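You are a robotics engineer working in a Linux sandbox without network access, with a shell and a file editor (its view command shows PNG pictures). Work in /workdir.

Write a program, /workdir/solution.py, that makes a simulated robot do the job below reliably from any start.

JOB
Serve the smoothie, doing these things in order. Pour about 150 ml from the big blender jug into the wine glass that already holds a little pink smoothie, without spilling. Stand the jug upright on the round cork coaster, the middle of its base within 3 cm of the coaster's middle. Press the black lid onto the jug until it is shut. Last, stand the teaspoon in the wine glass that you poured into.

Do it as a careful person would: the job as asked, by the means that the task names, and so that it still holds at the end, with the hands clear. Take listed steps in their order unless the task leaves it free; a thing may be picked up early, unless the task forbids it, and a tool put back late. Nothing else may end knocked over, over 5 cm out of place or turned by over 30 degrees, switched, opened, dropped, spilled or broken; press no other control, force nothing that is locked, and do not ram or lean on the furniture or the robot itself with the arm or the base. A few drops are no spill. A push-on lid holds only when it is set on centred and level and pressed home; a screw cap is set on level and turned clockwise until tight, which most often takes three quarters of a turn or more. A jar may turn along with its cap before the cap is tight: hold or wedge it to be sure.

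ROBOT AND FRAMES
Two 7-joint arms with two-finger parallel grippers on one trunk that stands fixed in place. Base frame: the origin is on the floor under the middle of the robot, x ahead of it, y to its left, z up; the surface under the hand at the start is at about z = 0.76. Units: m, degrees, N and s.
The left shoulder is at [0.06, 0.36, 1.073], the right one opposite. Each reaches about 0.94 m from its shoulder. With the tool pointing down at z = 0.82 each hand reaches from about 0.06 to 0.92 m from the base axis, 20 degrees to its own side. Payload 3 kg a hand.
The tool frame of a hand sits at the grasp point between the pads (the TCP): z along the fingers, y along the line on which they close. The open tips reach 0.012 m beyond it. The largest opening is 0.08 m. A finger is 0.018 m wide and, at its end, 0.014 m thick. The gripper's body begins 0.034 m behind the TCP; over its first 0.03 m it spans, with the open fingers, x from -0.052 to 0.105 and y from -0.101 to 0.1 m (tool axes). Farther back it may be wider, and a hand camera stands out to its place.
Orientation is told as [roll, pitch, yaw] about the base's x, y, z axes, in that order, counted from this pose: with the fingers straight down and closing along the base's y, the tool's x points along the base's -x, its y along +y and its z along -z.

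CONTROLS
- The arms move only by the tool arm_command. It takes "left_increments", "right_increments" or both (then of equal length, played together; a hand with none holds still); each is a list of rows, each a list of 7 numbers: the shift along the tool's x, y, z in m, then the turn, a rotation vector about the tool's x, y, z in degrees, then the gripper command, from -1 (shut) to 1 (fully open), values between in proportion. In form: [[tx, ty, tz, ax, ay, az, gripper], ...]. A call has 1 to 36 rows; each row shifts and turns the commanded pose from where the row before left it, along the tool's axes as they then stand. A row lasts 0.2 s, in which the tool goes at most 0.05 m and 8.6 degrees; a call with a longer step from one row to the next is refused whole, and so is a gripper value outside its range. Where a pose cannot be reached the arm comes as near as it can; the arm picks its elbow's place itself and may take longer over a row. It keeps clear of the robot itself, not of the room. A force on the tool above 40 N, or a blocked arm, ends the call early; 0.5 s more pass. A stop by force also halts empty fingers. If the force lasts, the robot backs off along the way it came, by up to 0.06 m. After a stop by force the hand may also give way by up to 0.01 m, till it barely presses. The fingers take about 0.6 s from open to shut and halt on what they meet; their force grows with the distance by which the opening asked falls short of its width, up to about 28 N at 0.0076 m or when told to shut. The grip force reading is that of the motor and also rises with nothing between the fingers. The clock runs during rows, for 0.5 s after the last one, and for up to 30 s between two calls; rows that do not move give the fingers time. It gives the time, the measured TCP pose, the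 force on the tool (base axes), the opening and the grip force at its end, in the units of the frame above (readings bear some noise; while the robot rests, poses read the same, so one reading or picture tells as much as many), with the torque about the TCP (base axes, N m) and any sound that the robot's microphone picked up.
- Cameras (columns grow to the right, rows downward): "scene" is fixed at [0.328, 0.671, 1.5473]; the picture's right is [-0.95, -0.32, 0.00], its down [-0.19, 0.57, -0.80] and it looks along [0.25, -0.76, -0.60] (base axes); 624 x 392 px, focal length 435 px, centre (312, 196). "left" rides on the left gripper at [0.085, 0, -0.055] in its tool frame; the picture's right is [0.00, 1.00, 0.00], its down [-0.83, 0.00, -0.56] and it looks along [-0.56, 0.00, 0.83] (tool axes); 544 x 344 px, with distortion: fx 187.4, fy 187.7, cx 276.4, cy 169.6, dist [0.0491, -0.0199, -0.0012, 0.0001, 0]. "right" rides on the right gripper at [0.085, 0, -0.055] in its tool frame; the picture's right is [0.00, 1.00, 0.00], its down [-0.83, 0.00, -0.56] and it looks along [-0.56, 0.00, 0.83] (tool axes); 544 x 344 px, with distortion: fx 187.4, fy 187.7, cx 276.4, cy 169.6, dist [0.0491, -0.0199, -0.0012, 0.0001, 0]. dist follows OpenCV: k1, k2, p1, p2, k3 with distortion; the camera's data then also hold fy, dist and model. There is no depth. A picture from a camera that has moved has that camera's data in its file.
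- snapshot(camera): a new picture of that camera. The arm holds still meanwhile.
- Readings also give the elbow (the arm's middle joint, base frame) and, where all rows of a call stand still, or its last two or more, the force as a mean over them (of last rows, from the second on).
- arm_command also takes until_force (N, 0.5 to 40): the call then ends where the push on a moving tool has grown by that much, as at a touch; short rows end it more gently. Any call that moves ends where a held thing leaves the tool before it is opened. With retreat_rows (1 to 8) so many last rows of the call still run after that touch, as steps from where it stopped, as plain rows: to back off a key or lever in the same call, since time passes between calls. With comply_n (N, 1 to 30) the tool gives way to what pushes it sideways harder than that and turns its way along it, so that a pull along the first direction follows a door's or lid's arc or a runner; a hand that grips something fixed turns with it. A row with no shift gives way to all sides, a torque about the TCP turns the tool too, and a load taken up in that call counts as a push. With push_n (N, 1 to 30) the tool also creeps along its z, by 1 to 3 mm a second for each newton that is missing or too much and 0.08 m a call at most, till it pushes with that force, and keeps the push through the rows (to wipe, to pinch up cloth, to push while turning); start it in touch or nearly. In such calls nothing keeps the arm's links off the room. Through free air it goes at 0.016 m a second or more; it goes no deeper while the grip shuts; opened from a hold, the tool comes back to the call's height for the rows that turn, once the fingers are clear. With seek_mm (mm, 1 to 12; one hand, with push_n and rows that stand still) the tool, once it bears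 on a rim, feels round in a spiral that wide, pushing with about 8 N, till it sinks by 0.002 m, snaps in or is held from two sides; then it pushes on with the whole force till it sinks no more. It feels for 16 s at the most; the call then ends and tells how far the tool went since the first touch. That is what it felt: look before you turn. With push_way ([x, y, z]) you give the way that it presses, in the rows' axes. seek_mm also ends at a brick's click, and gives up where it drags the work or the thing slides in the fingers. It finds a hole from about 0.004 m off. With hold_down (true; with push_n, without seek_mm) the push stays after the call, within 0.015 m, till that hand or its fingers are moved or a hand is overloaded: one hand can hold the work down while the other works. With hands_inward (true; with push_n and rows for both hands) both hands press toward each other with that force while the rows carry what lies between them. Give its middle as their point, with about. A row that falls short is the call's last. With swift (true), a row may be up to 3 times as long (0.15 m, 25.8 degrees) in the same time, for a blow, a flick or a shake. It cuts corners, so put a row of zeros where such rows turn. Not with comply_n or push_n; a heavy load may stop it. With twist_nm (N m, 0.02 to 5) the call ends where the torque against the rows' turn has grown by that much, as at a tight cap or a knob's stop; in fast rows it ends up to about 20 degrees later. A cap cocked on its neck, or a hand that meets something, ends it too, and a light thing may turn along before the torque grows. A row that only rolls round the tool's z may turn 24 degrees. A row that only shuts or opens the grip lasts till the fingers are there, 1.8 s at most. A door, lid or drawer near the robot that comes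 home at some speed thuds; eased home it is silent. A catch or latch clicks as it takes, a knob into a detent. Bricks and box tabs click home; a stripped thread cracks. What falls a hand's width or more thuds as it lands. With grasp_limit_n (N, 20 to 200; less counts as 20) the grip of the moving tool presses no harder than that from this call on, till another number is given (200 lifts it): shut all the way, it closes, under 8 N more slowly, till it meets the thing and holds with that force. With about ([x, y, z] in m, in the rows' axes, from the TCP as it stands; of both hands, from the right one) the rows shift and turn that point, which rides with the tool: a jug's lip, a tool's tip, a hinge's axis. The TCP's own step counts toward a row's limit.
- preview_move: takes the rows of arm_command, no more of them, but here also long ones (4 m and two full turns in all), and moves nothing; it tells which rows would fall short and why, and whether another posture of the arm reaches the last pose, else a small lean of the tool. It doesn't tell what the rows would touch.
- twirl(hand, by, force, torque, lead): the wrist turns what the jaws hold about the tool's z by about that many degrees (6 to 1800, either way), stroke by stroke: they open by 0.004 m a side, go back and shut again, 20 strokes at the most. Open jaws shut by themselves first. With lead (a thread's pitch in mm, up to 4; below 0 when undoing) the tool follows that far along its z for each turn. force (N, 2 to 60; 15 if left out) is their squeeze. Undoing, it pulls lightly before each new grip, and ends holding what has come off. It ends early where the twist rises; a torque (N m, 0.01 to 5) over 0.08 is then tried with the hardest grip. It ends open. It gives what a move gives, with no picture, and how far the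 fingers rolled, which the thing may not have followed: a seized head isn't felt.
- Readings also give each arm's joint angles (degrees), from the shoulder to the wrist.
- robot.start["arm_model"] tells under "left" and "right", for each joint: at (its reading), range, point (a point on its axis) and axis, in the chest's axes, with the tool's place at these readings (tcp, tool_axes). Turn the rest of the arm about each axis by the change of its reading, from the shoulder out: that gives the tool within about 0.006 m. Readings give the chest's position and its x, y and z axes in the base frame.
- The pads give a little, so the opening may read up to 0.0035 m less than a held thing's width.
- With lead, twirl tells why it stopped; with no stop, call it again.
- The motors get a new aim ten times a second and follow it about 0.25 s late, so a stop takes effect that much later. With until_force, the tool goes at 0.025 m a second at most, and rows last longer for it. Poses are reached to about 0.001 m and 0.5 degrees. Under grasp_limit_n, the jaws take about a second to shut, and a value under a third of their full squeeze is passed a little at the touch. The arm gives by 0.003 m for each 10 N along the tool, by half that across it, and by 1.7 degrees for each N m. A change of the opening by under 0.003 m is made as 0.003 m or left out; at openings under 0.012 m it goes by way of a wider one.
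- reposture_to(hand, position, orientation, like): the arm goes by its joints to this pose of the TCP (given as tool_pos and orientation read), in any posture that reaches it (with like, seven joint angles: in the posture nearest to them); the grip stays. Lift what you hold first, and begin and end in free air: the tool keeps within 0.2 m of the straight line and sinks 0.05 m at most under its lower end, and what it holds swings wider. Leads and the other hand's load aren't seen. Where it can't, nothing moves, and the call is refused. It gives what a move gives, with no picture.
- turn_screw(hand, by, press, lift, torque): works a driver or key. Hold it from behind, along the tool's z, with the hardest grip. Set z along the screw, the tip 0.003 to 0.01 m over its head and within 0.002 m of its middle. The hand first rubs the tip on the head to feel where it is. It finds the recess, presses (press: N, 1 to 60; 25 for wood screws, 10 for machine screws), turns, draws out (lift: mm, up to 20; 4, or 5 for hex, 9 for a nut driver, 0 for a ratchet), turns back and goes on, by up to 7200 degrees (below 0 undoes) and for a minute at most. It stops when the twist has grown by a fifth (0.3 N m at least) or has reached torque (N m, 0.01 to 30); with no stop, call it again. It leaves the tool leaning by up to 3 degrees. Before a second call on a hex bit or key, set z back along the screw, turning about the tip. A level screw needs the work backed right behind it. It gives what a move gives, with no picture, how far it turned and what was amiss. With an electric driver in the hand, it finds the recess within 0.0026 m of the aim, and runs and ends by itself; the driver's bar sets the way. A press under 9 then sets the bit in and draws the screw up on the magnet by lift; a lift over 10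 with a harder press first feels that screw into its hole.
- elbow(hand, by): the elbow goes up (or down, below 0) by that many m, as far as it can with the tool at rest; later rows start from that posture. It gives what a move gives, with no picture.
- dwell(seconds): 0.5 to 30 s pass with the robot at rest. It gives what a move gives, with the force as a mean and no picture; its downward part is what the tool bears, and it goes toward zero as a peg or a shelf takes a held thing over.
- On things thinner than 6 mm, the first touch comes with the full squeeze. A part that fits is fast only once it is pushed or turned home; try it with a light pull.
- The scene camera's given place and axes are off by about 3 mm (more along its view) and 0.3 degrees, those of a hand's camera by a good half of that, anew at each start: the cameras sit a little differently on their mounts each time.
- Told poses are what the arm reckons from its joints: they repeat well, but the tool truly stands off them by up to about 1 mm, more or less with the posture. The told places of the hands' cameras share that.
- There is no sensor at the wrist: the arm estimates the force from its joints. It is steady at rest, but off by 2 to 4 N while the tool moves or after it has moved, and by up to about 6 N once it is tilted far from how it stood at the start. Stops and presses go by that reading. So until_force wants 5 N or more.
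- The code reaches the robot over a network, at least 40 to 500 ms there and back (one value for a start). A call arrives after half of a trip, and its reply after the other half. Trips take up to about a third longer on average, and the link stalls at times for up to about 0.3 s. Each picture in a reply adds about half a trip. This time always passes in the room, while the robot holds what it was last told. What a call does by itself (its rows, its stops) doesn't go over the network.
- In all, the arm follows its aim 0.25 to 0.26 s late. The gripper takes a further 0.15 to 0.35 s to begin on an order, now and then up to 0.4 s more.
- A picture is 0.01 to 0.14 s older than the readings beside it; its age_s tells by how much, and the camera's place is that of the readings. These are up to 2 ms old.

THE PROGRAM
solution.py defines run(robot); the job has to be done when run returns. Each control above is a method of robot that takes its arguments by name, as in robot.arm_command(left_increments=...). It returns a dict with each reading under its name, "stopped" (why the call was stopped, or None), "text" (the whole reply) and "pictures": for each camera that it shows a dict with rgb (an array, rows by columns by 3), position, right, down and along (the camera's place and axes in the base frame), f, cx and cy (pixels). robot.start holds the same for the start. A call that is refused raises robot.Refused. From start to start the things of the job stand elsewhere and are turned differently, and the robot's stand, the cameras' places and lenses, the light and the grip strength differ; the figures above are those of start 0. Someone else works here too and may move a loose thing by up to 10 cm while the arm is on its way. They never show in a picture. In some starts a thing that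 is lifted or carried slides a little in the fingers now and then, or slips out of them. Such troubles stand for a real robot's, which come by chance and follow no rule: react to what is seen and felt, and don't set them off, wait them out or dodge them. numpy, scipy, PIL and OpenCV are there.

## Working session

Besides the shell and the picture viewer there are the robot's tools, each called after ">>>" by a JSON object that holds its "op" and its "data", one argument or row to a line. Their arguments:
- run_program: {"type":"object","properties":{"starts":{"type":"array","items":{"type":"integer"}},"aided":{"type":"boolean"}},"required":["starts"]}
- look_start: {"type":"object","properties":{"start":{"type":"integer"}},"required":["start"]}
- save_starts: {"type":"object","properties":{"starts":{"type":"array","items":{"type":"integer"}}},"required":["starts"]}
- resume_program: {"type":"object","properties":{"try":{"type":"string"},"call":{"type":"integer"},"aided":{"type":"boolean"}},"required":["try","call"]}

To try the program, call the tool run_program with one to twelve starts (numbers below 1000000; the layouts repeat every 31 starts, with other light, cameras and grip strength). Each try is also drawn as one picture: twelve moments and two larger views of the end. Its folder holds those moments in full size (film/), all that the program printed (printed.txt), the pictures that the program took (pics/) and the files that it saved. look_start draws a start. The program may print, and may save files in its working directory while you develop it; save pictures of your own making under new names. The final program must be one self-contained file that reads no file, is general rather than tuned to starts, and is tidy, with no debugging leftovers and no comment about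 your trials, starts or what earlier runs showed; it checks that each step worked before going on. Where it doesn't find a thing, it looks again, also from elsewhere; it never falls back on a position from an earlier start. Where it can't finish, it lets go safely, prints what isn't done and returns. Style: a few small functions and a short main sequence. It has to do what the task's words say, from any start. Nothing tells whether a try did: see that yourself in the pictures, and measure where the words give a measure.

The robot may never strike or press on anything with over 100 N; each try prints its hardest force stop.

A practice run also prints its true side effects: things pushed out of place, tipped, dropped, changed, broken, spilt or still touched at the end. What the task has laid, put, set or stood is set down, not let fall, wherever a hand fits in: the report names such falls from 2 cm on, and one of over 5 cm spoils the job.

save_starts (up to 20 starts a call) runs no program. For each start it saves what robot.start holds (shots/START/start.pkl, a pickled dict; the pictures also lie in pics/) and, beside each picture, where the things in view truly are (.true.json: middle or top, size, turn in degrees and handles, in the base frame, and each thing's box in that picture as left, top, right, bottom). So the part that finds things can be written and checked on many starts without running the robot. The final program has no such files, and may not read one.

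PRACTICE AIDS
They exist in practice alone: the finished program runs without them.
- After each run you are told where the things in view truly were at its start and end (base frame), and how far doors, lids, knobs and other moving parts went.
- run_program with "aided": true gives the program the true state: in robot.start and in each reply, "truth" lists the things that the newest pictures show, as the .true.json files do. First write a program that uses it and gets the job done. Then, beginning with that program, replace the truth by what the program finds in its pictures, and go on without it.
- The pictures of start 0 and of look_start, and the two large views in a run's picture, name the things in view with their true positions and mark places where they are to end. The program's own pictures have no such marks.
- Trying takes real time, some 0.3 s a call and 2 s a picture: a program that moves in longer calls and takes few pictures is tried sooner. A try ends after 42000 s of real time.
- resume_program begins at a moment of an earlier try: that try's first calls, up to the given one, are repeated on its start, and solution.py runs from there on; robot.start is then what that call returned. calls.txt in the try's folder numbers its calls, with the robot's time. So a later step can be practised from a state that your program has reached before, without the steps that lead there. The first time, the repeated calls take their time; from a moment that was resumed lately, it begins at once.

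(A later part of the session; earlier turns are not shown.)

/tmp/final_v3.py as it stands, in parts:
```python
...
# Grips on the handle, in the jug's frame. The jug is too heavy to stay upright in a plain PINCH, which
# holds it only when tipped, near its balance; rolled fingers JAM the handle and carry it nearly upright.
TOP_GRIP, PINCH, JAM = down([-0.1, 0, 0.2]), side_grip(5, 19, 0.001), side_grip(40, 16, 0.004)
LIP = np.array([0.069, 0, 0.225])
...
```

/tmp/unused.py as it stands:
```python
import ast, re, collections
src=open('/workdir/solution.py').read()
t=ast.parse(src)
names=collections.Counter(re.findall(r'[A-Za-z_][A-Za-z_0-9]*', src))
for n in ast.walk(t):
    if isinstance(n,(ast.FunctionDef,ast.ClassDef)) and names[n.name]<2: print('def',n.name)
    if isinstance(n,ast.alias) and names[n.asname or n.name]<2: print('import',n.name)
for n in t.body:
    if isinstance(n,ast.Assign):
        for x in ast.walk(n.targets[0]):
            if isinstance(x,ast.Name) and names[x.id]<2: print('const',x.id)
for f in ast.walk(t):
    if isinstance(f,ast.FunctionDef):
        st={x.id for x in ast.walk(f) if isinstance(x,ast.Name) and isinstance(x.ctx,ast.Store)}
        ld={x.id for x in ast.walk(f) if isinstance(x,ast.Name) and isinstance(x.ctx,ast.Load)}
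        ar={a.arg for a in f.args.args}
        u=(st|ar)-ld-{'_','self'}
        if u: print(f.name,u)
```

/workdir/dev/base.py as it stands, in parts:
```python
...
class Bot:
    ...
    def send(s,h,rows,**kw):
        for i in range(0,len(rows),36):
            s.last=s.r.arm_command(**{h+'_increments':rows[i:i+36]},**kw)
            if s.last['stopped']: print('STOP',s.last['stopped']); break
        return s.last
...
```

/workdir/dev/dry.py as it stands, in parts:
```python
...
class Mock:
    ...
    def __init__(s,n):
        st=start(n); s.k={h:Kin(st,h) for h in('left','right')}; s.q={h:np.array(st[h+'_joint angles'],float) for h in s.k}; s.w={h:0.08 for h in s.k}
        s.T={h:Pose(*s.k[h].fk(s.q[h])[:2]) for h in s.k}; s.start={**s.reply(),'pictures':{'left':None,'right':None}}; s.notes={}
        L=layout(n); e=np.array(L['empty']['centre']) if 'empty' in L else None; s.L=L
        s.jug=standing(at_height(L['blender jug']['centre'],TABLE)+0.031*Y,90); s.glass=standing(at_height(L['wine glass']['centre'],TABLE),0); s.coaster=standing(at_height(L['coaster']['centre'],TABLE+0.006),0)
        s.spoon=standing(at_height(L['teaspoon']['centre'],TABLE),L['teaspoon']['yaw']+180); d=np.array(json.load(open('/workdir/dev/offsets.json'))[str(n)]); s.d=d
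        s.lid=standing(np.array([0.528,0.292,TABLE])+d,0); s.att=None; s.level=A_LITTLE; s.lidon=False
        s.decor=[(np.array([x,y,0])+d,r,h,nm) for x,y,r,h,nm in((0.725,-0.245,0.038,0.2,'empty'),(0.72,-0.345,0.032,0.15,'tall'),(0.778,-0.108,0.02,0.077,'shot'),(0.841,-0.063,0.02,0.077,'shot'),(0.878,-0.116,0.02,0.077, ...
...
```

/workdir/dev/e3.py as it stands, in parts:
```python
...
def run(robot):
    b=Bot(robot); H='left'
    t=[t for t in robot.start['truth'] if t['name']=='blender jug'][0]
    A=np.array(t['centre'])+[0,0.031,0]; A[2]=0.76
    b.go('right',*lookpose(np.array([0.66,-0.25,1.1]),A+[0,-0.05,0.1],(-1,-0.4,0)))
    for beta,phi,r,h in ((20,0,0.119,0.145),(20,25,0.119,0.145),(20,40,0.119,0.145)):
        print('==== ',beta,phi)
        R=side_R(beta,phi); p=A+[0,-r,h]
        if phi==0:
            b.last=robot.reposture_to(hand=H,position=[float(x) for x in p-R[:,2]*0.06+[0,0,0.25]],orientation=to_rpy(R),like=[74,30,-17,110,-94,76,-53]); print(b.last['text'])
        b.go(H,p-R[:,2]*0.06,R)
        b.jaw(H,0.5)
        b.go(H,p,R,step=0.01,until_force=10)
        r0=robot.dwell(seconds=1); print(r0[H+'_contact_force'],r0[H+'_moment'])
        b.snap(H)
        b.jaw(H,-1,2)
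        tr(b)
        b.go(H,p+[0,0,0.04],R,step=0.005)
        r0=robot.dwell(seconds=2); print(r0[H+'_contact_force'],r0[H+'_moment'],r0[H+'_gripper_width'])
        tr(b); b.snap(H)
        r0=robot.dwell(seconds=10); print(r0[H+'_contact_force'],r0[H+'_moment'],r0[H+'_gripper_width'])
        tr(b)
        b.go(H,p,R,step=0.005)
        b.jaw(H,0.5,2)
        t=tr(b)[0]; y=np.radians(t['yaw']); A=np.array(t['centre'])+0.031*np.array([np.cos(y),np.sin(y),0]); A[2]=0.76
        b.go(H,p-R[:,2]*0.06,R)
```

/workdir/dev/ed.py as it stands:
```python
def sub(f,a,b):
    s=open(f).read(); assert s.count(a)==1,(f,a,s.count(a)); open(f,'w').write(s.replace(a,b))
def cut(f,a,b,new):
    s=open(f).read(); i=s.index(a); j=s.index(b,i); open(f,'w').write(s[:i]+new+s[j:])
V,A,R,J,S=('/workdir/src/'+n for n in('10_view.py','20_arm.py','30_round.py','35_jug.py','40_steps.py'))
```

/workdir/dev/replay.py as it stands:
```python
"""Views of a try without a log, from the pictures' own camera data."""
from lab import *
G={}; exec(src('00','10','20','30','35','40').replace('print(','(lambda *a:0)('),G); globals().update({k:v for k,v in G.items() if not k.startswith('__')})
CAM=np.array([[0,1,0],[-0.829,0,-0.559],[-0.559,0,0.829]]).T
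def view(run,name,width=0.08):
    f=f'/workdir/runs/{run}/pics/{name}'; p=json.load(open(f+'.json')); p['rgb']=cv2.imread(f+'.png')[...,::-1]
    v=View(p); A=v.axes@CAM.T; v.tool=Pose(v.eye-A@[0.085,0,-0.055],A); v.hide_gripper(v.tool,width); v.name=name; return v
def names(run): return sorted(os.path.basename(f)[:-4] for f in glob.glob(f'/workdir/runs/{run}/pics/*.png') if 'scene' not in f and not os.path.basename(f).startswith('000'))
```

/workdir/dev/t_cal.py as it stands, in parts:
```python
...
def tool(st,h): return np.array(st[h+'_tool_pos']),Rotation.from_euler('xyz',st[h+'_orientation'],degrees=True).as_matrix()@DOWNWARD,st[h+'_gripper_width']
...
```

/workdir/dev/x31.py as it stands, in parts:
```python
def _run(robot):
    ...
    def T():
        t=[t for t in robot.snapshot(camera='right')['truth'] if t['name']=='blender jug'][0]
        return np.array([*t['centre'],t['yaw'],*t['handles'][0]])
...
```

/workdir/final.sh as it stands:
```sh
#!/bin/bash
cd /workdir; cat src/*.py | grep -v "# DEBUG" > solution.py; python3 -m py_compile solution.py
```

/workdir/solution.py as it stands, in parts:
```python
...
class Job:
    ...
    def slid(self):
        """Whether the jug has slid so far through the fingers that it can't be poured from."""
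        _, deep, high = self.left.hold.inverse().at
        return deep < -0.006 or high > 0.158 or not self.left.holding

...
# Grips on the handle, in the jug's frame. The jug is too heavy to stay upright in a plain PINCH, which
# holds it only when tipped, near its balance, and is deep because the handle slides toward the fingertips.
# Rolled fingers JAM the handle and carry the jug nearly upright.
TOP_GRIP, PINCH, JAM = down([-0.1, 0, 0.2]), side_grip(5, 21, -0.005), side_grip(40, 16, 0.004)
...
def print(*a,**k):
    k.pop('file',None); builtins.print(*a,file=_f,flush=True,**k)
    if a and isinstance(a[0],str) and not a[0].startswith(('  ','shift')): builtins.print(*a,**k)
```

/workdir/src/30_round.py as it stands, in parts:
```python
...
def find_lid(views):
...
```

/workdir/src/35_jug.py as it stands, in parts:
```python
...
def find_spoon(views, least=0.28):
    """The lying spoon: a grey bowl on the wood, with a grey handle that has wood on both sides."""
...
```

```bash
cd /workdir && python3 - <<'EOF'
import sys,re
sys.path.insert(0,'/workdir/dev')
from ed import *
sub(S,"deep < -0.006","deep < -0.0075")
sub(S,'''# holds it only when tipped, near its balance, and is deep because the handle slides toward the fingertips.
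# Rolled fingers JAM the handle and carry the jug nearly upright.''','''# holds it only when tipped, near its balance; rolled fingers JAM the handle and carry it nearly upright.
# The handle has to lie in the middle of the pads: near either end it is squeezed out.''')
EOF
./final.sh && python3 /tmp/unused.py; awk 'length>120' solution.py | head; diff /tmp/final_v3.py solution.py; OMP_NUM_THREADS=1 python3 dev/dry.py '[19,28]' | cut -c1-120; md5sum solution.py; mkdir -p keep; cp solution.py keep/final_v4.py; cp /tmp/final_v3.py keep/; rm -rf keep/src_v4; cp -r src keep/src_v4
```

```text
def run
def __matmul__
def __add__
670c670,671
<         return self.left.hold.inverse().at[2] > 0.158 or not self.left.holding
---
>         _, deep, high = self.left.hold.inverse().at
>         return deep < -0.0075 or high > 0.158 or not self.left.holding
771c772
<     return Pose([-0.119, -short, 0.145], turn(-skew * UP) @ turn(-roll * Y) @ np.c_[UP, X, Y])
---
>     return Pose([-0.119, 0, 0.145], turn(-skew * UP) @ turn(-roll * Y) @ np.c_[UP, X, Y]).backed(short)
775a777
> # The handle has to lie in the middle of the pads: near either end it is squeezed out.
925c927,928
<         left.carry(*[leaning(stand + share * gap * UP, share * lean) for share in shares], pace=0.5)
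---
>         way = [leaning(stand + share * gap * UP, share * lean) @ left.hold.inverse() for share in shares]
>         left.unhindered(left.command(left.rows(way, 0.5)))  # uncorrected: that would only press on the table
== | 19 | SPOON skew -1 right [ 0.476 -0.343  0.76 ] 0.006
== | 28 | SPOON skew 1 right [ 0.508 -0.346  0.76 ] 0.006
41fec23092a2fc9435e18cbec38099e2  solution.py
```

>>> {"op": "run_program", "data": {
  "starts": [391,393,400,401]
}}

```text
start 391: the program ran to its end; ended at 458 s after 237 calls; force stops 0; side effects: none; picture: runs/072_start391/film.png
truly, at the start (base frame, m): blender jug middle [0.639, -0.088, 0.873], turned 90.0 degrees; wine glass middle [0.85, 0.094, 0.86], turned 98.0 degrees; coaster middle [0.489, 0.085, 0.763], turned -90.0 degrees; teaspoon middle [0.476, -0.343, 0.767], turned -35.0 degrees
truly, at the end (base frame, m): blender jug middle [0.461, 0.097, 0.879], turned -24.0 degrees; wine glass middle [0.85, 0.094, 0.86], turned 98.0 degrees; coaster middle [0.489, 0.085, 0.763], turned -90.0 degrees; teaspoon middle [0.836, 0.098, 0.923], turned -18.0 degrees
truly, parts that move: blender speed dial turns from 0 (shut) to 90 (open) degrees: 0 at the start, 0 to 0 on the way, 0 at the end
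The smoothie is served.

start 393: the program ran to its end; ended at 617 s after 283 calls; force stops 0; side effects: none; picture: runs/072_start393/film.png
truly, at the start (base frame, m): blender jug middle [0.62, -0.081, 0.873], turned 90.0 degrees; wine glass middle [0.919, 0.254, 0.86], turned 26.0 degrees; coaster middle [0.646, 0.132, 0.763], turned 166.0 degrees; teaspoon middle [0.559, -0.289, 0.767], turned 69.0 degrees; wine glass middle [0.725, -0.245, 0.86], turned -90.0 degrees; blender lid middle [0.528, 0.292, 0.782], turned -90.0 degrees
truly, at the end (base frame, m): blender jug middle [0.62, 0.15, 0.879], turned -31.0 degrees; wine glass middle [0.919, 0.254, 0.86], turned 26.0 degrees; coaster middle [0.646, 0.132, 0.763], turned 167.0 degrees; teaspoon middle [0.906, 0.257, 0.922], turned -3.0 degrees
truly, parts that move: blender speed dial turns from 0 (shut) to 90 (open) degrees: 0 at the start, 0 to 0 on the way, 0 at the end
Trouble: the left hand's fingers did not shut on what they should.
The smoothie is served.

start 400: the program ran to its end; ended at 598 s after 272 calls; force stops 0; side effects: none; picture: runs/072_start400/film.png
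truly, at the start (base frame, m): blender jug middle [0.637, -0.017, 0.873], turned 90.0 degrees; wine glass middle [0.781, 0.138, 0.86], turned 1.0 degrees; coaster middle [0.461, -0.028, 0.763], turned -119.0 degrees; teaspoon middle [0.508, -0.346, 0.767], turned -175.0 degrees; wine glass middle [0.725, -0.245, 0.86], turned -90.0 degrees
truly, at the end (base frame, m): blender jug middle [0.44, -0.005, 0.879], turned -44.0 degrees; wine glass middle [0.781, 0.138, 0.86], turned 1.0 degrees; coaster middle [0.461, -0.028, 0.763], turned -118.0 degrees; teaspoon middle [0.77, 0.147, 0.923], turned -43.0 degrees
truly, parts that move: blender speed dial turns from 0 (shut) to 90 (open) degrees: 0 at the start, 0 to 0 on the way, 0 at the end; blender pulse button slides from 0 (shut) to 3 (open) mm: -0 at the start, -0 to -0 on the way, -0 at the end
Trouble: the left hand was stopped in row 10 (left hand): the held thing left the tool; the commanded pose is now the measured one.
Trouble: the right hand's fingers did not shut on what they should.
The smoothie is served.

start 401: the program ran to its end; ended at 538 s after 236 calls; force stops 0; side effects: none; picture: runs/072_start401/film.png
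truly, at the start (base frame, m): blender jug middle [0.597, -0.011, 0.873], turned 90.0 degrees; wine glass middle [0.822, 0.167, 0.86], turned 123.0 degrees; coaster middle [0.418, 0.007, 0.763], turned -69.0 degrees; teaspoon middle [0.513, -0.263, 0.767], turned -95.0 degrees; paper straw middle [0.773, 0.386, 0.868], turned -84.0 degrees; paper straw middle [0.745, 0.435, 0.868], turned 145.0 degrees; paper straw middle [0.752, 0.441, 0.868], turned 134.0 degrees; paper straw middle [0.785, 0.39, 0.868], turned -50.0 degrees; paper straw middle [0.792, 0.396, 0.868], turned -37.0 degrees; paper straw middle [0.797, 0.403, 0.868], turned -26.0 degrees; paper straw middle [0.8, 0.412, 0.868], turned -14.0 degrees; paper straw middle [0.792, 0.437, 0.868], turned 48.0 degrees; paper straw middle [0.798, 0.426, 0.868], turned 15.0 degrees; wine glass middle [0.675, -0.245, 0.86], turned -90.0 degrees; glass of straws middle [0.769, 0.416, 0.835], turned -90.0 degrees; sponge middle [0.655, 0.375, 0.776]
truly, at the end (base frame, m): blender jug middle [0.395, 0.022, 0.879], turned -36.0 degrees; wine glass middle [0.822, 0.167, 0.86], turned 123.0 degrees; coaster middle [0.419, 0.006, 0.763], turned -69.0 degrees; teaspoon middle [0.808, 0.172, 0.923], turned -12.0 degrees
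The smoothie is served.
```

```bash
cd /workdir; md5sum solution.py; python3 dev/check.py 072_start391:0.85,0.094:0.489,0.085 072_start393:0.919,0.254:0.646,0.132 072_start400:0.781,0.138:0.461,-0.028 072_start401:0.822,0.167:0.419,0.006; python3 -c "
import numpy as np
for n,j,h,c in((391,(0.461,0.097),-24,(0.489,0.085)),(393,(0.62,0.15),-31,(0.646,0.132)),(400,(0.44,-0.005),-44,(0.461,-0.028)),(401,(0.395,0.022),-36,(0.419,0.006))):
    print(n,round(1000*np.linalg.norm(np.array(j)+0.031*np.array([np.cos(np.radians(h)),np.sin(np.radians(h))])-c)),'mm')"
```

```text
41fec23092a2fc9435e18cbec38099e2  solution.py
072_start391 [43, 44, 44, 45, 100, 178, 190] poured 146
072_start393 [44, 45, 46, 46, 90, 165, 190] poured 144
072_start400 [48, 48, 50, 48, 68, 130, 167, 183, 194] poured 144
072_start401 [44, 44, 45, 45, 78, 150, 173, 185] poured 140
391 1 mm
393 2 mm
400 2 mm
401 2 mm
```

View /workdir/v/a.png

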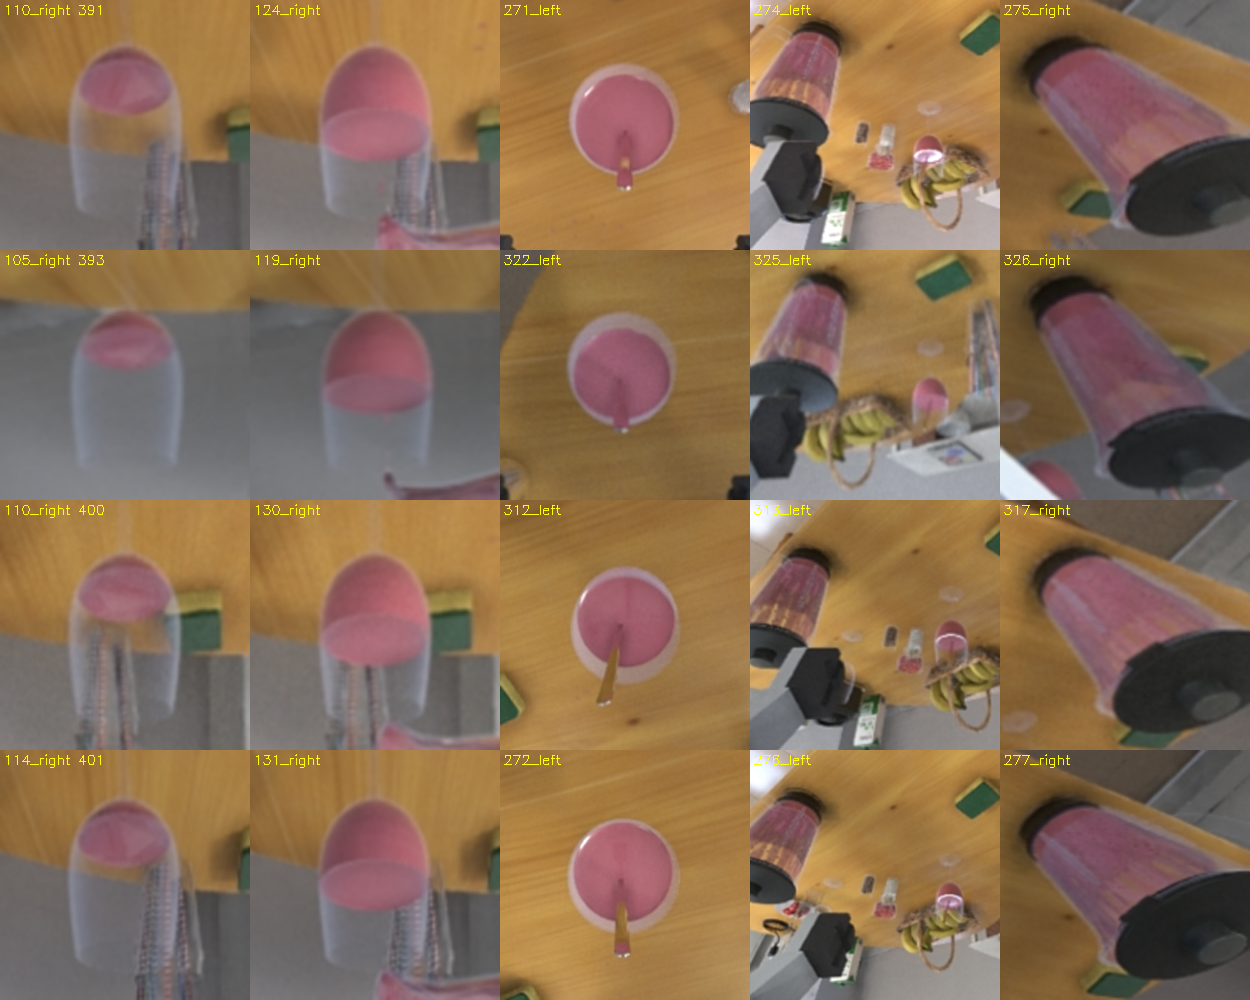

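```bash
cd /workdir && cat > /tmp/t5.py <<'EOF'
import sys; sys.path.insert(0,'/workdir/dev')
from replay import *
for run,lo in (('072_start393',190),('072_start400',190)):
    print(run)
    for n in names(run):
        if int(n[:3])<lo: continue
        v=view(run,n,0.05 if 'right' in n else 0.08); s=find_spoon([v]) if 'right' in n else find_lid([v])
        print(' ',n,v.tool.at.round(3),round(v.tool.heading),None if s is None else (s.at[:2].round(3).tolist(),round(s.heading)))
EOF
python3 /tmp/t5.py; f(){ awk '{print $1,$2,$4}' runs/$1/calls.txt | sed -n "$2" | sed 's/arm_command/A/; s/snapshot/S/; s/reposture_to/R/' | awk '{printf "%s%s:%.1f ",$3,$1,$2-p; p=$2}'; echo; echo; }; f 072_start393 '165,283p'; f 072_start400 '205,272p'
```

```text
072_start393
  195_left [0.648 0.133 1.097] 0 ([0.539, 0.299], 0)
  196_right [ 0.605 -0.105  1.142] 80 None
  200_left [0.401 0.48  1.219] -20 ([0.527, 0.304], 0)
  205_left [0.528 0.305 0.891] -30 ([0.527, 0.302], 0)
  213_right [ 0.605 -0.104  1.142] 80 None
  214_left [0.646 0.135 1.062] -30 ([1.006, 0.025], 0)
  215_right [ 0.605 -0.104  1.142] 80 None
  226_right [ 0.4   -0.481  1.222] 20 ([0.561, -0.286], -113)
  233_right [ 0.557 -0.292  0.874] 66 ([0.562, -0.281], -111)
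  250_right [ 0.4   -0.481  1.221] 20 ([0.541, -0.28], -60)
  257_right [ 0.54  -0.286  0.875] -60 ([0.54, -0.283], -55)
  284_right [ 0.401 -0.48   1.221] 20 ([0.502, -0.227], -59)
  291_right [ 0.502 -0.231  0.875] -60 ([0.501, -0.228], -54)
  314_left [0.862 0.261 1.146] -187 ([0.761, 0.279], 0)
  318_left [0.9   0.258 0.986] -187 None
  322_left [0.858 0.264 1.042] -187 None
  325_left [0.401 0.48  1.22 ] -23 None
  326_right [ 0.4   -0.48   1.222] 20 None
072_start400
  193_right [ 0.42  -0.331  1.192] 82 ([0.508, -0.345], 4)
  199_right [0.391 0.043 1.069] -45 None
  200_right [0.391 0.043 1.069] -45 None
  206_left [ 0.464 -0.028  1.096] 0 ([0.529, 0.292], 0)
  207_right [ 0.421 -0.266  1.142] 80 None
  212_left [0.401 0.479 1.22 ] -20 ([0.53, 0.302], 0)
  216_left [0.529 0.302 0.892] 0 ([0.529, 0.3], 0)
  232_left [ 0.464 -0.029  1.096] 0 ([0.539, 0.301], 0)
  233_right [ 0.42  -0.266  1.141] 80 None
  237_left [0.401 0.479 1.22 ] -20 ([0.539, 0.311], 0)
  242_left [0.54  0.311 0.891] 0 ([0.539, 0.309], 0)
  250_right [ 0.42  -0.266  1.141] 80 None
  251_left [ 0.464 -0.025  1.065] 0 ([1.042, 0.09], 0)
  252_right [ 0.42  -0.266  1.141] 80 None
  263_right [ 0.4   -0.48   1.221] 20 ([0.508, -0.345], 3)
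  270_right [ 0.511 -0.346  0.875] 3 ([0.509, -0.347], 5)
  279_right [ 0.4   -0.48   1.222] 20 ([0.586, -0.304], 46)
  286_right [ 0.587 -0.301  0.876] 27 ([0.587, -0.305], 47)
  305_left [0.756 0.144 1.146] -197 ([0.45, 0.238], 0)
  308_left [0.761 0.142 0.986] -197 None
  312_left [0.746 0.146 1.054] -197 None
  316_left [0.401 0.479 1.22 ] -42 None
  317_right [ 0.4   -0.48   1.222] 20 None
A165:330.8 R166:2.4 A167:1.3 S168:0.1 R169:2.6 A170:8.6 A171:5.3 S172:0.1 A173:1.1 A174:3.9 A175:1.5 A176:2.7 R177:1.9 A178:5.5 S179:0.2 S180:0.3 S181:0.3 A182:1.1 A183:2.2 A184:3.7 A185:2.2 A186:1.4 A187:0.9 A188:1.3 R189:2.3 A190:1.1 R191:2.2 S192:0.1 A193:1.7 R194:1.6 A195:7.9 A196:5.8 A197:0.9 S198:0.2 A199:1.8 A200:4.5 A201:1.4 A202:3.2 R203:2.1 A204:7.9 A205:5.8 A206:0.9 A207:1.3 A208:4.5 A209:1.4 A210:1.5 A211:2.5 R212:2.6 S213:0.2 A214:1.2 R215:3.4 A216:7.8 A217:5.9 A218:0.9 S219:0.1 A220:2.4 A221:4.3 A222:1.7 A223:2.9 A224:0.8 R225:4.2 A226:1.1 A227:1.3 R228:3.4 A229:1.5 A230:1.3 A231:1.5 A232:1.4 R233:3.5 A234:1.8 R235:4.1 A236:1.1 A237:7.8 A238:8.7 A239:2.9 A240:1.9 A241:1.5 A242:3.2 R243:3.3 S244:0.1 A245:1.6 R246:4.2 A247:7.9 A248:5.9 A249:0.8 S250:0.2 A251:2.2 A252:4.5 A253:1.7 A254:2.9 R255:4.3 A256:1.0 A257:1.3 R258:3.5 A259:1.5 A260:1.2 A261:1.5 A262:1.5 A263:1.6 R264:3.2 A265:4.9 A266:4.6 A267:1.9 A268:1.0 S269:0.2 A270:3.9 A271:1.7 S272:0.1 A273:1.4 A274:1.5 A275:1.4 S276:0.1 A277:1.9 R278:4.8 S279:0.2 S280:0.5 

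A205:445.3 A206:1.8 A207:2.8 R208:2.5 A209:5.7 S210:0.3 S211:0.5 S212:0.5 A213:1.6 A214:2.0 A215:3.9 A216:2.8 A217:1.6 A218:1.0 A219:1.4 R220:3.0 A221:1.2 R222:2.4 S223:0.3 A224:1.6 R225:2.6 A226:8.2 A227:6.2 A228:1.1 S229:0.3 A230:1.8 A231:5.5 A232:1.7 A233:1.6 A234:1.6 A235:2.7 R236:1.9 S237:0.3 A238:1.8 R239:2.0 A240:8.1 A241:6.0 A242:1.1 S243:0.3 A244:1.7 A245:4.5 A246:1.7 A247:3.0 R248:2.7 A249:1.2 A250:1.4 R251:4.0 A252:1.7 A253:1.4 A254:2.1 A255:1.6 A256:1.8 R257:3.4 R258:7.3 A259:1.7 A260:1.4 S261:0.3 A262:4.0 A263:1.8 S264:0.4 A265:1.6 A266:1.6 A267:1.6 S268:0.4 A269:1.8 R270:3.5 S271:0.3 S272:0.8 
```

>>> {"op": "run_program", "data": {
  "starts": [402,403,404,407,410,413]
}}

```text
start 402: the program ran to its end; ended at 451 s after 238 calls; force stops 1, the hardest at 47 N; side effects: none; picture: runs/073_start402/film.png
truly, at the start (base frame, m): blender jug middle [0.62, -0.081, 0.873], turned 90.0 degrees; wine glass middle [0.709, 0.15, 0.86], turned 176.0 degrees; coaster middle [0.453, -0.013, 0.763], turned 108.0 degrees; teaspoon middle [0.486, -0.227, 0.767], turned 118.0 degrees; blender lid middle [0.528, 0.292, 0.782], turned -90.0 degrees; wine glass middle [0.725, -0.245, 0.86], turned -90.0 degrees
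truly, at the end (base frame, m): blender jug middle [0.434, 0.008, 0.879], turned -41.0 degrees; wine glass middle [0.709, 0.15, 0.86], turned 176.0 degrees; coaster middle [0.454, -0.014, 0.763], turned 108.0 degrees; teaspoon middle [0.694, 0.154, 0.923], turned -17.0 degrees
The smoothie is served.

start 403: the program ran to its end; ended at 494 s after 240 calls; force stops 0; side effects: none; picture: runs/073_start403/film.png
truly, at the start (base frame, m): blender jug middle [0.57, -0.131, 0.873], turned 90.0 degrees; wine glass middle [0.845, 0.037, 0.86], turned 122.0 degrees; coaster middle [0.566, 0.064, 0.763], turned -50.0 degrees; teaspoon middle [0.408, -0.171, 0.767], turned 164.0 degrees; paper straw middle [0.772, 0.336, 0.868], turned -84.0 degrees; paper straw middle [0.745, 0.385, 0.868], turned 145.0 degrees; paper straw middle [0.752, 0.391, 0.868], turned 134.0 degrees; paper straw middle [0.785, 0.34, 0.868], turned -50.0 degrees; paper straw middle [0.792, 0.346, 0.868], turned -37.0 degrees; wine glass middle [0.675, -0.295, 0.86], turned -90.0 degrees; paper straw middle [0.797, 0.353, 0.868], turned -26.0 degrees; paper straw middle [0.8, 0.362, 0.868], turned -14.0 degrees; paper straw middle [0.798, 0.376, 0.868], turned 15.0 degrees; paper straw middle [0.792, 0.387, 0.868], turned 48.0 degrees; glass of straws middle [0.769, 0.366, 0.835], turned -90.0 degrees
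truly, at the end (base frame, m): blender jug middle [0.543, 0.083, 0.879], turned -35.0 degrees; wine glass middle [0.845, 0.037, 0.86], turned 122.0 degrees; coaster middle [0.567, 0.064, 0.763], turned -50.0 degrees; teaspoon middle [0.83, 0.046, 0.924], turned -33.0 degrees
The smoothie is served.

start 404: the program ran to its end; ended at 586 s after 250 calls; force stops 0; side effects: none; picture: runs/073_start404/film.png
truly, at the start (base frame, m): blender jug middle [0.699, -0.029, 0.873], turned 90.0 degrees; wine glass middle [0.739, 0.306, 0.86], turned -64.0 degrees; coaster middle [0.63, 0.163, 0.763], turned 152.0 degrees; teaspoon middle [0.598, -0.307, 0.767], turned 164.0 degrees
truly, at the end (base frame, m): blender jug middle [0.605, 0.184, 0.879], turned -26.0 degrees; wine glass middle [0.739, 0.306, 0.86], turned -64.0 degrees; coaster middle [0.631, 0.162, 0.763], turned 152.0 degrees; teaspoon middle [0.721, 0.307, 0.924], turned -2.0 degrees; blender lid middle [0.633, 0.163, 1.0], turned -91.0 degrees
truly, parts that move: blender speed dial turns from 0 (shut) to 90 (open) degrees: 0 at the start, 0 to 0 on the way, 0 at the end
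The smoothie is served.

start 407: the program ran to its end; ended at 562 s after 273 calls; force stops 0; side effects: none; picture: runs/073_start407/film.png
truly, at the start (base frame, m): blender jug middle [0.57, -0.081, 0.873], turned 90.0 degrees; wine glass middle [0.666, 0.247, 0.86], turned 44.0 degrees; coaster middle [0.4, 0.003, 0.763], turned 173.0 degrees; teaspoon middle [0.549, -0.256, 0.767], turned 151.0 degrees; wine glass middle [0.675, -0.245, 0.86], turned -90.0 degrees; tall glass middle [0.67, -0.345, 0.835], turned -90.0 degrees
truly, at the end (base frame, m): blender jug middle [0.377, 0.02, 0.879], turned -37.0 degrees; wine glass middle [0.666, 0.247, 0.86], turned 44.0 degrees; coaster middle [0.401, 0.003, 0.763], turned 173.0 degrees; teaspoon middle [0.596, -0.333, 0.767], turned 118.0 degrees
truly, parts that move: blender speed dial turns from 0 (shut) to 90 (open) degrees: 0 at the start, 0 to 0 on the way, 0 at the end
Trouble: the left hand was stopped in row 7 (left hand): the held thing left the tool; the commanded pose is now the measured one.
Trouble: the right hand was stopped in row 8 (right hand): the held thing left the tool; the commanded pose is now the measured one.
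Trouble: the right hand met something on its way.
Trouble: the right hand met something on its way.
Trouble: the right hand met something on its way.
Not done: standing the spoon in the glass.

start 410: the program ran to its end; ended at 604 s after 251 calls; force stops 0; side effects: none; picture: runs/073_start410/film.png
truly, at the start (base frame, m): blender jug middle [0.62, -0.131, 0.873], turned 90.0 degrees; wine glass middle [0.822, 0.255, 0.86], turned 18.0 degrees; coaster middle [0.497, 0.074, 0.763], turned -97.0 degrees; teaspoon middle [0.453, -0.151, 0.767], turned 167.0 degrees; wine glass middle [0.725, -0.295, 0.86], turned -90.0 degrees
truly, at the end (base frame, m): blender jug middle [0.47, 0.086, 0.879], turned -28.0 degrees; wine glass middle [0.822, 0.255, 0.86], turned 18.0 degrees; coaster middle [0.498, 0.074, 0.763], turned -97.0 degrees; teaspoon middle [0.808, 0.255, 0.923], turned -1.0 degrees
Trouble: the right hand's fingers did not shut on what they should.
The smoothie is served.

start 413: the program ran to its end; ended at 668 s after 323 calls; force stops 0; side effects: none; picture: runs/073_start413/film.png
truly, at the start (base frame, m): blender jug middle [0.55, -0.238, 0.873], turned 90.0 degrees; wine glass middle [0.779, -0.006, 0.86], turned -31.0 degrees; coaster middle [0.493, 0.086, 0.763], turned -75.0 degrees; teaspoon middle [0.598, -0.429, 0.767], turned -83.0 degrees; wine glass middle [0.725, -0.295, 0.86], turned -90.0 degrees; tall glass middle [0.72, -0.395, 0.835], turned -90.0 degrees
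truly, at the end (base frame, m): blender jug middle [0.472, 0.1, 0.879], turned -24.0 degrees; wine glass middle [0.779, -0.006, 0.86], turned -31.0 degrees; coaster middle [0.495, 0.085, 0.763], turned -75.0 degrees; teaspoon middle [0.772, 0.005, 0.923], turned -49.0 degrees
truly, parts that move: blender speed dial turns from 0 (shut) to 90 (open) degrees: 0 at the start, 0 to 0 on the way, 0 at the end; blender pulse button slides from 0 (shut) to 3 (open) mm: -0 at the start, -0 to -0 on the way, -0 at the end
The smoothie is served.
```

```bash
cd /workdir; md5sum solution.py; python3 dev/check.py 073_start402:0.709,0.15:0.454,-0.014 073_start403:0.845,0.037:0.567,0.064 073_start404:0.739,0.306:0.631,0.162 073_start410:0.822,0.255:0.498,0.074 073_start413:0.779,-0.006:0.495,0.085; python3 -c "
import numpy as np
for n,j,h,c in((402,(0.434,0.008),-41,(0.454,-0.014)),(403,(0.543,0.083),-35,(0.567,0.064)),(404,(0.605,0.184),-26,(0.631,0.162)),(410,(0.47,0.086),-28,(0.498,0.074)),(413,(0.472,0.1),-24,(0.495,0.085))):
    print(n,round(1000*np.linalg.norm(np.array(j)+0.031*np.array([np.cos(np.radians(h)),np.sin(np.radians(h))])-c)),'mm')"; sed -i "s/for run,lo in .*/for run,lo in eval(sys.argv[1]):/" /tmp/t5.py; python3 /tmp/t5.py "[('073_start407',235)]"; f(){ awk '{print $1,$2,$4}' runs/$1/calls.txt | sed -n "$2" | sed 's/arm_command/A/; s/snapshot/S/; s/reposture_to/R/' | awk '{printf "%s%s:%.1f ",$3,$1,$2-p; p=$2}'; echo; echo; }; f 073_start407 '215,273p'; f 073_start402 '28,238p'
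```

```text
41fec23092a2fc9435e18cbec38099e2  solution.py
073_start402 [46, 46, 47, 48, 54, 112, 169, 179, 188] poured 141
073_start403 [48, 48, 48, 49, 88, 166, 185, 199] poured 151
073_start404 [52, 52, 54, 52, 64, 110, 170, 186, 196] poured 142
073_start410 [44, 43, 44, 43, 89, 167, 183] poured 139
073_start413 [47, 46, 47, 47, 66, 63, 62, 62, 62, 72, 129, 170, 187] poured 140
402 4 mm
403 2 mm
404 9 mm
410 3 mm
413 6 mm
073_start407
  243_left [ 0.403 -0.     1.096] 0 ([0.477, 0.312], 0)
  244_right [ 0.36  -0.235  1.142] 80 None
  249_left [0.4   0.479 1.22 ] -20 ([0.476, 0.317], 0)
  253_left [0.478 0.318 0.891] 0 ([0.475, 0.318], 0)
  261_right [ 0.36  -0.236  1.142] 80 None
  262_left [0.399 0.002 1.065] 0 None
  263_right [ 0.36  -0.236  1.142] 80 None
  275_right [ 0.399 -0.48   1.221] 20 ([0.548, -0.256], -34)
  282_right [ 0.551 -0.259  0.875] -33 ([0.547, -0.255], -29)
  291_right [ 0.4   -0.48   1.221] 20 ([0.596, -0.332], -68)
  299_right [ 0.4   -0.48   1.221] 20 ([0.594, -0.331], -68)
  308_right [ 0.4   -0.48   1.221] 20 ([0.597, -0.332], -67)
A215:413.2 S216:0.2 A217:1.0 A218:4.0 A219:1.7 A220:2.6 R221:2.5 A222:5.5 S223:0.1 S224:0.3 S225:0.3 A226:1.0 A227:2.0 A228:3.6 A229:2.6 A230:1.4 A231:0.9 A232:1.2 R233:2.8 A234:0.8 R235:1.7 S236:0.2 A237:1.5 R238:2.8 A239:7.9 A240:5.8 A241:0.9 S242:0.1 A243:1.8 A244:4.2 A245:1.6 A246:2.1 A247:1.5 A248:1.4 A249:1.1 R250:2.7 S251:0.1 A252:1.3 R253:1.8 A254:7.9 A255:5.3 A256:3.5 R257:1.8 S258:0.1 A259:1.1 R260:4.1 A261:7.8 A262:6.1 A263:3.8 A264:0.8 R265:4.1 S266:0.1 A267:1.2 R268:4.0 A269:7.8 A270:5.3 A271:3.5 A272:0.9 R273:4.0 

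A28:54.8 R29:3.2 A30:7.8 A31:4.4 A32:0.7 S33:0.1 S34:0.1 A35:1.0 A36:2.5 A37:1.7 R38:1.3 A39:2.6 A40:1.0 S41:0.0 S42:0.1 A43:5.0 S44:0.0 S45:0.2 A46:2.4 S47:0.1 S48:0.1 S49:1.1 S50:0.1 A51:1.8 A52:1.5 A53:0.8 A54:1.6 A55:2.1 A56:0.7 A57:2.2 R58:3.1 R59:4.8 A60:5.6 S61:0.0 A62:2.1 R63:5.4 A64:0.8 R65:3.3 A66:7.8 A67:4.3 S68:0.1 S69:0.1 A70:1.0 A71:2.8 A72:1.6 A73:5.3 A74:2.9 S75:0.1 S76:0.1 A77:2.0 A78:3.7 R79:2.4 A80:1.4 S81:0.1 S82:0.5 S83:0.1 A84:2.4 S85:0.0 S86:0.1 A87:2.2 S88:0.1 S89:0.1 A90:5.4 S91:0.1 S92:0.0 A93:5.3 S94:0.1 S95:0.1 A96:5.0 S97:0.0 S98:0.1 A99:3.6 S100:0.1 S101:0.1 A102:3.4 S103:0.0 S104:0.1 A105:2.5 A106:0.9 A107:1.4 R108:2.2 S109:0.1 S110:0.1 A111:2.7 A112:4.2 S113:0.0 S114:0.1 A115:3.1 S116:0.1 S117:0.1 A118:2.7 A119:1.6 A120:5.0 A121:2.8 A122:1.4 A123:0.7 A124:2.0 A125:0.8 R126:2.7 R127:5.4 A128:5.4 S129:0.0 A130:2.0 R131:5.4 A132:0.7 R133:3.0 A134:7.8 A135:4.3 S136:0.1 S137:0.1 A138:1.0 A139:2.8 A140:1.6 R141:1.4 A142:1.7 S143:0.0 S144:0.1 A145:6.9 S146:0.0 S147:0.1 A148:3.4 S149:0.1 S150:0.1 S151:1.1 S152:0.2 A153:2.5 A154:0.7 A155:2.0 A156:1.4 S157:0.0 A158:2.3 R159:3.2 R160:5.1 A161:5.1 S162:0.1 S163:0.7 A164:1.2 R165:5.1 A166:0.9 R167:2.7 A168:1.2 S169:0.0 S170:0.1 A171:1.4 R172:2.7 A173:1.2 S174:0.1 R175:2.1 A176:7.7 A177:5.2 S178:0.0 A179:0.9 A180:4.0 A181:1.6 A182:2.7 R183:2.0 A184:5.4 S185:0.0 S186:0.2 S187:0.1 A188:0.9 A189:2.1 A190:3.6 A191:0.8 A192:0.7 A193:0.8 A194:2.1 A195:1.3 A196:2.1 A197:1.4 A198:1.1 R199:2.7 A200:1.0 R201:1.9 S202:0.1 A203:1.4 R204:3.5 A205:7.8 A206:5.7 A207:0.9 S208:0.0 A209:1.7 A210:4.1 A211:1.4 A212:2.8 A213:0.7 R214:4.4 A215:1.0 A216:1.3 R217:3.8 A218:1.4 A219:1.2 A220:1.6 A221:1.4 A222:1.5 R223:3.1 R224:7.0 A225:1.2 A226:1.2 S227:0.1 A228:3.5 A229:1.5 S230:0.1 A231:1.2 A232:1.3 A233:1.2 S234:0.1 A235:1.3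 R236:3.3 S237:0.0 S238:0.4 
```

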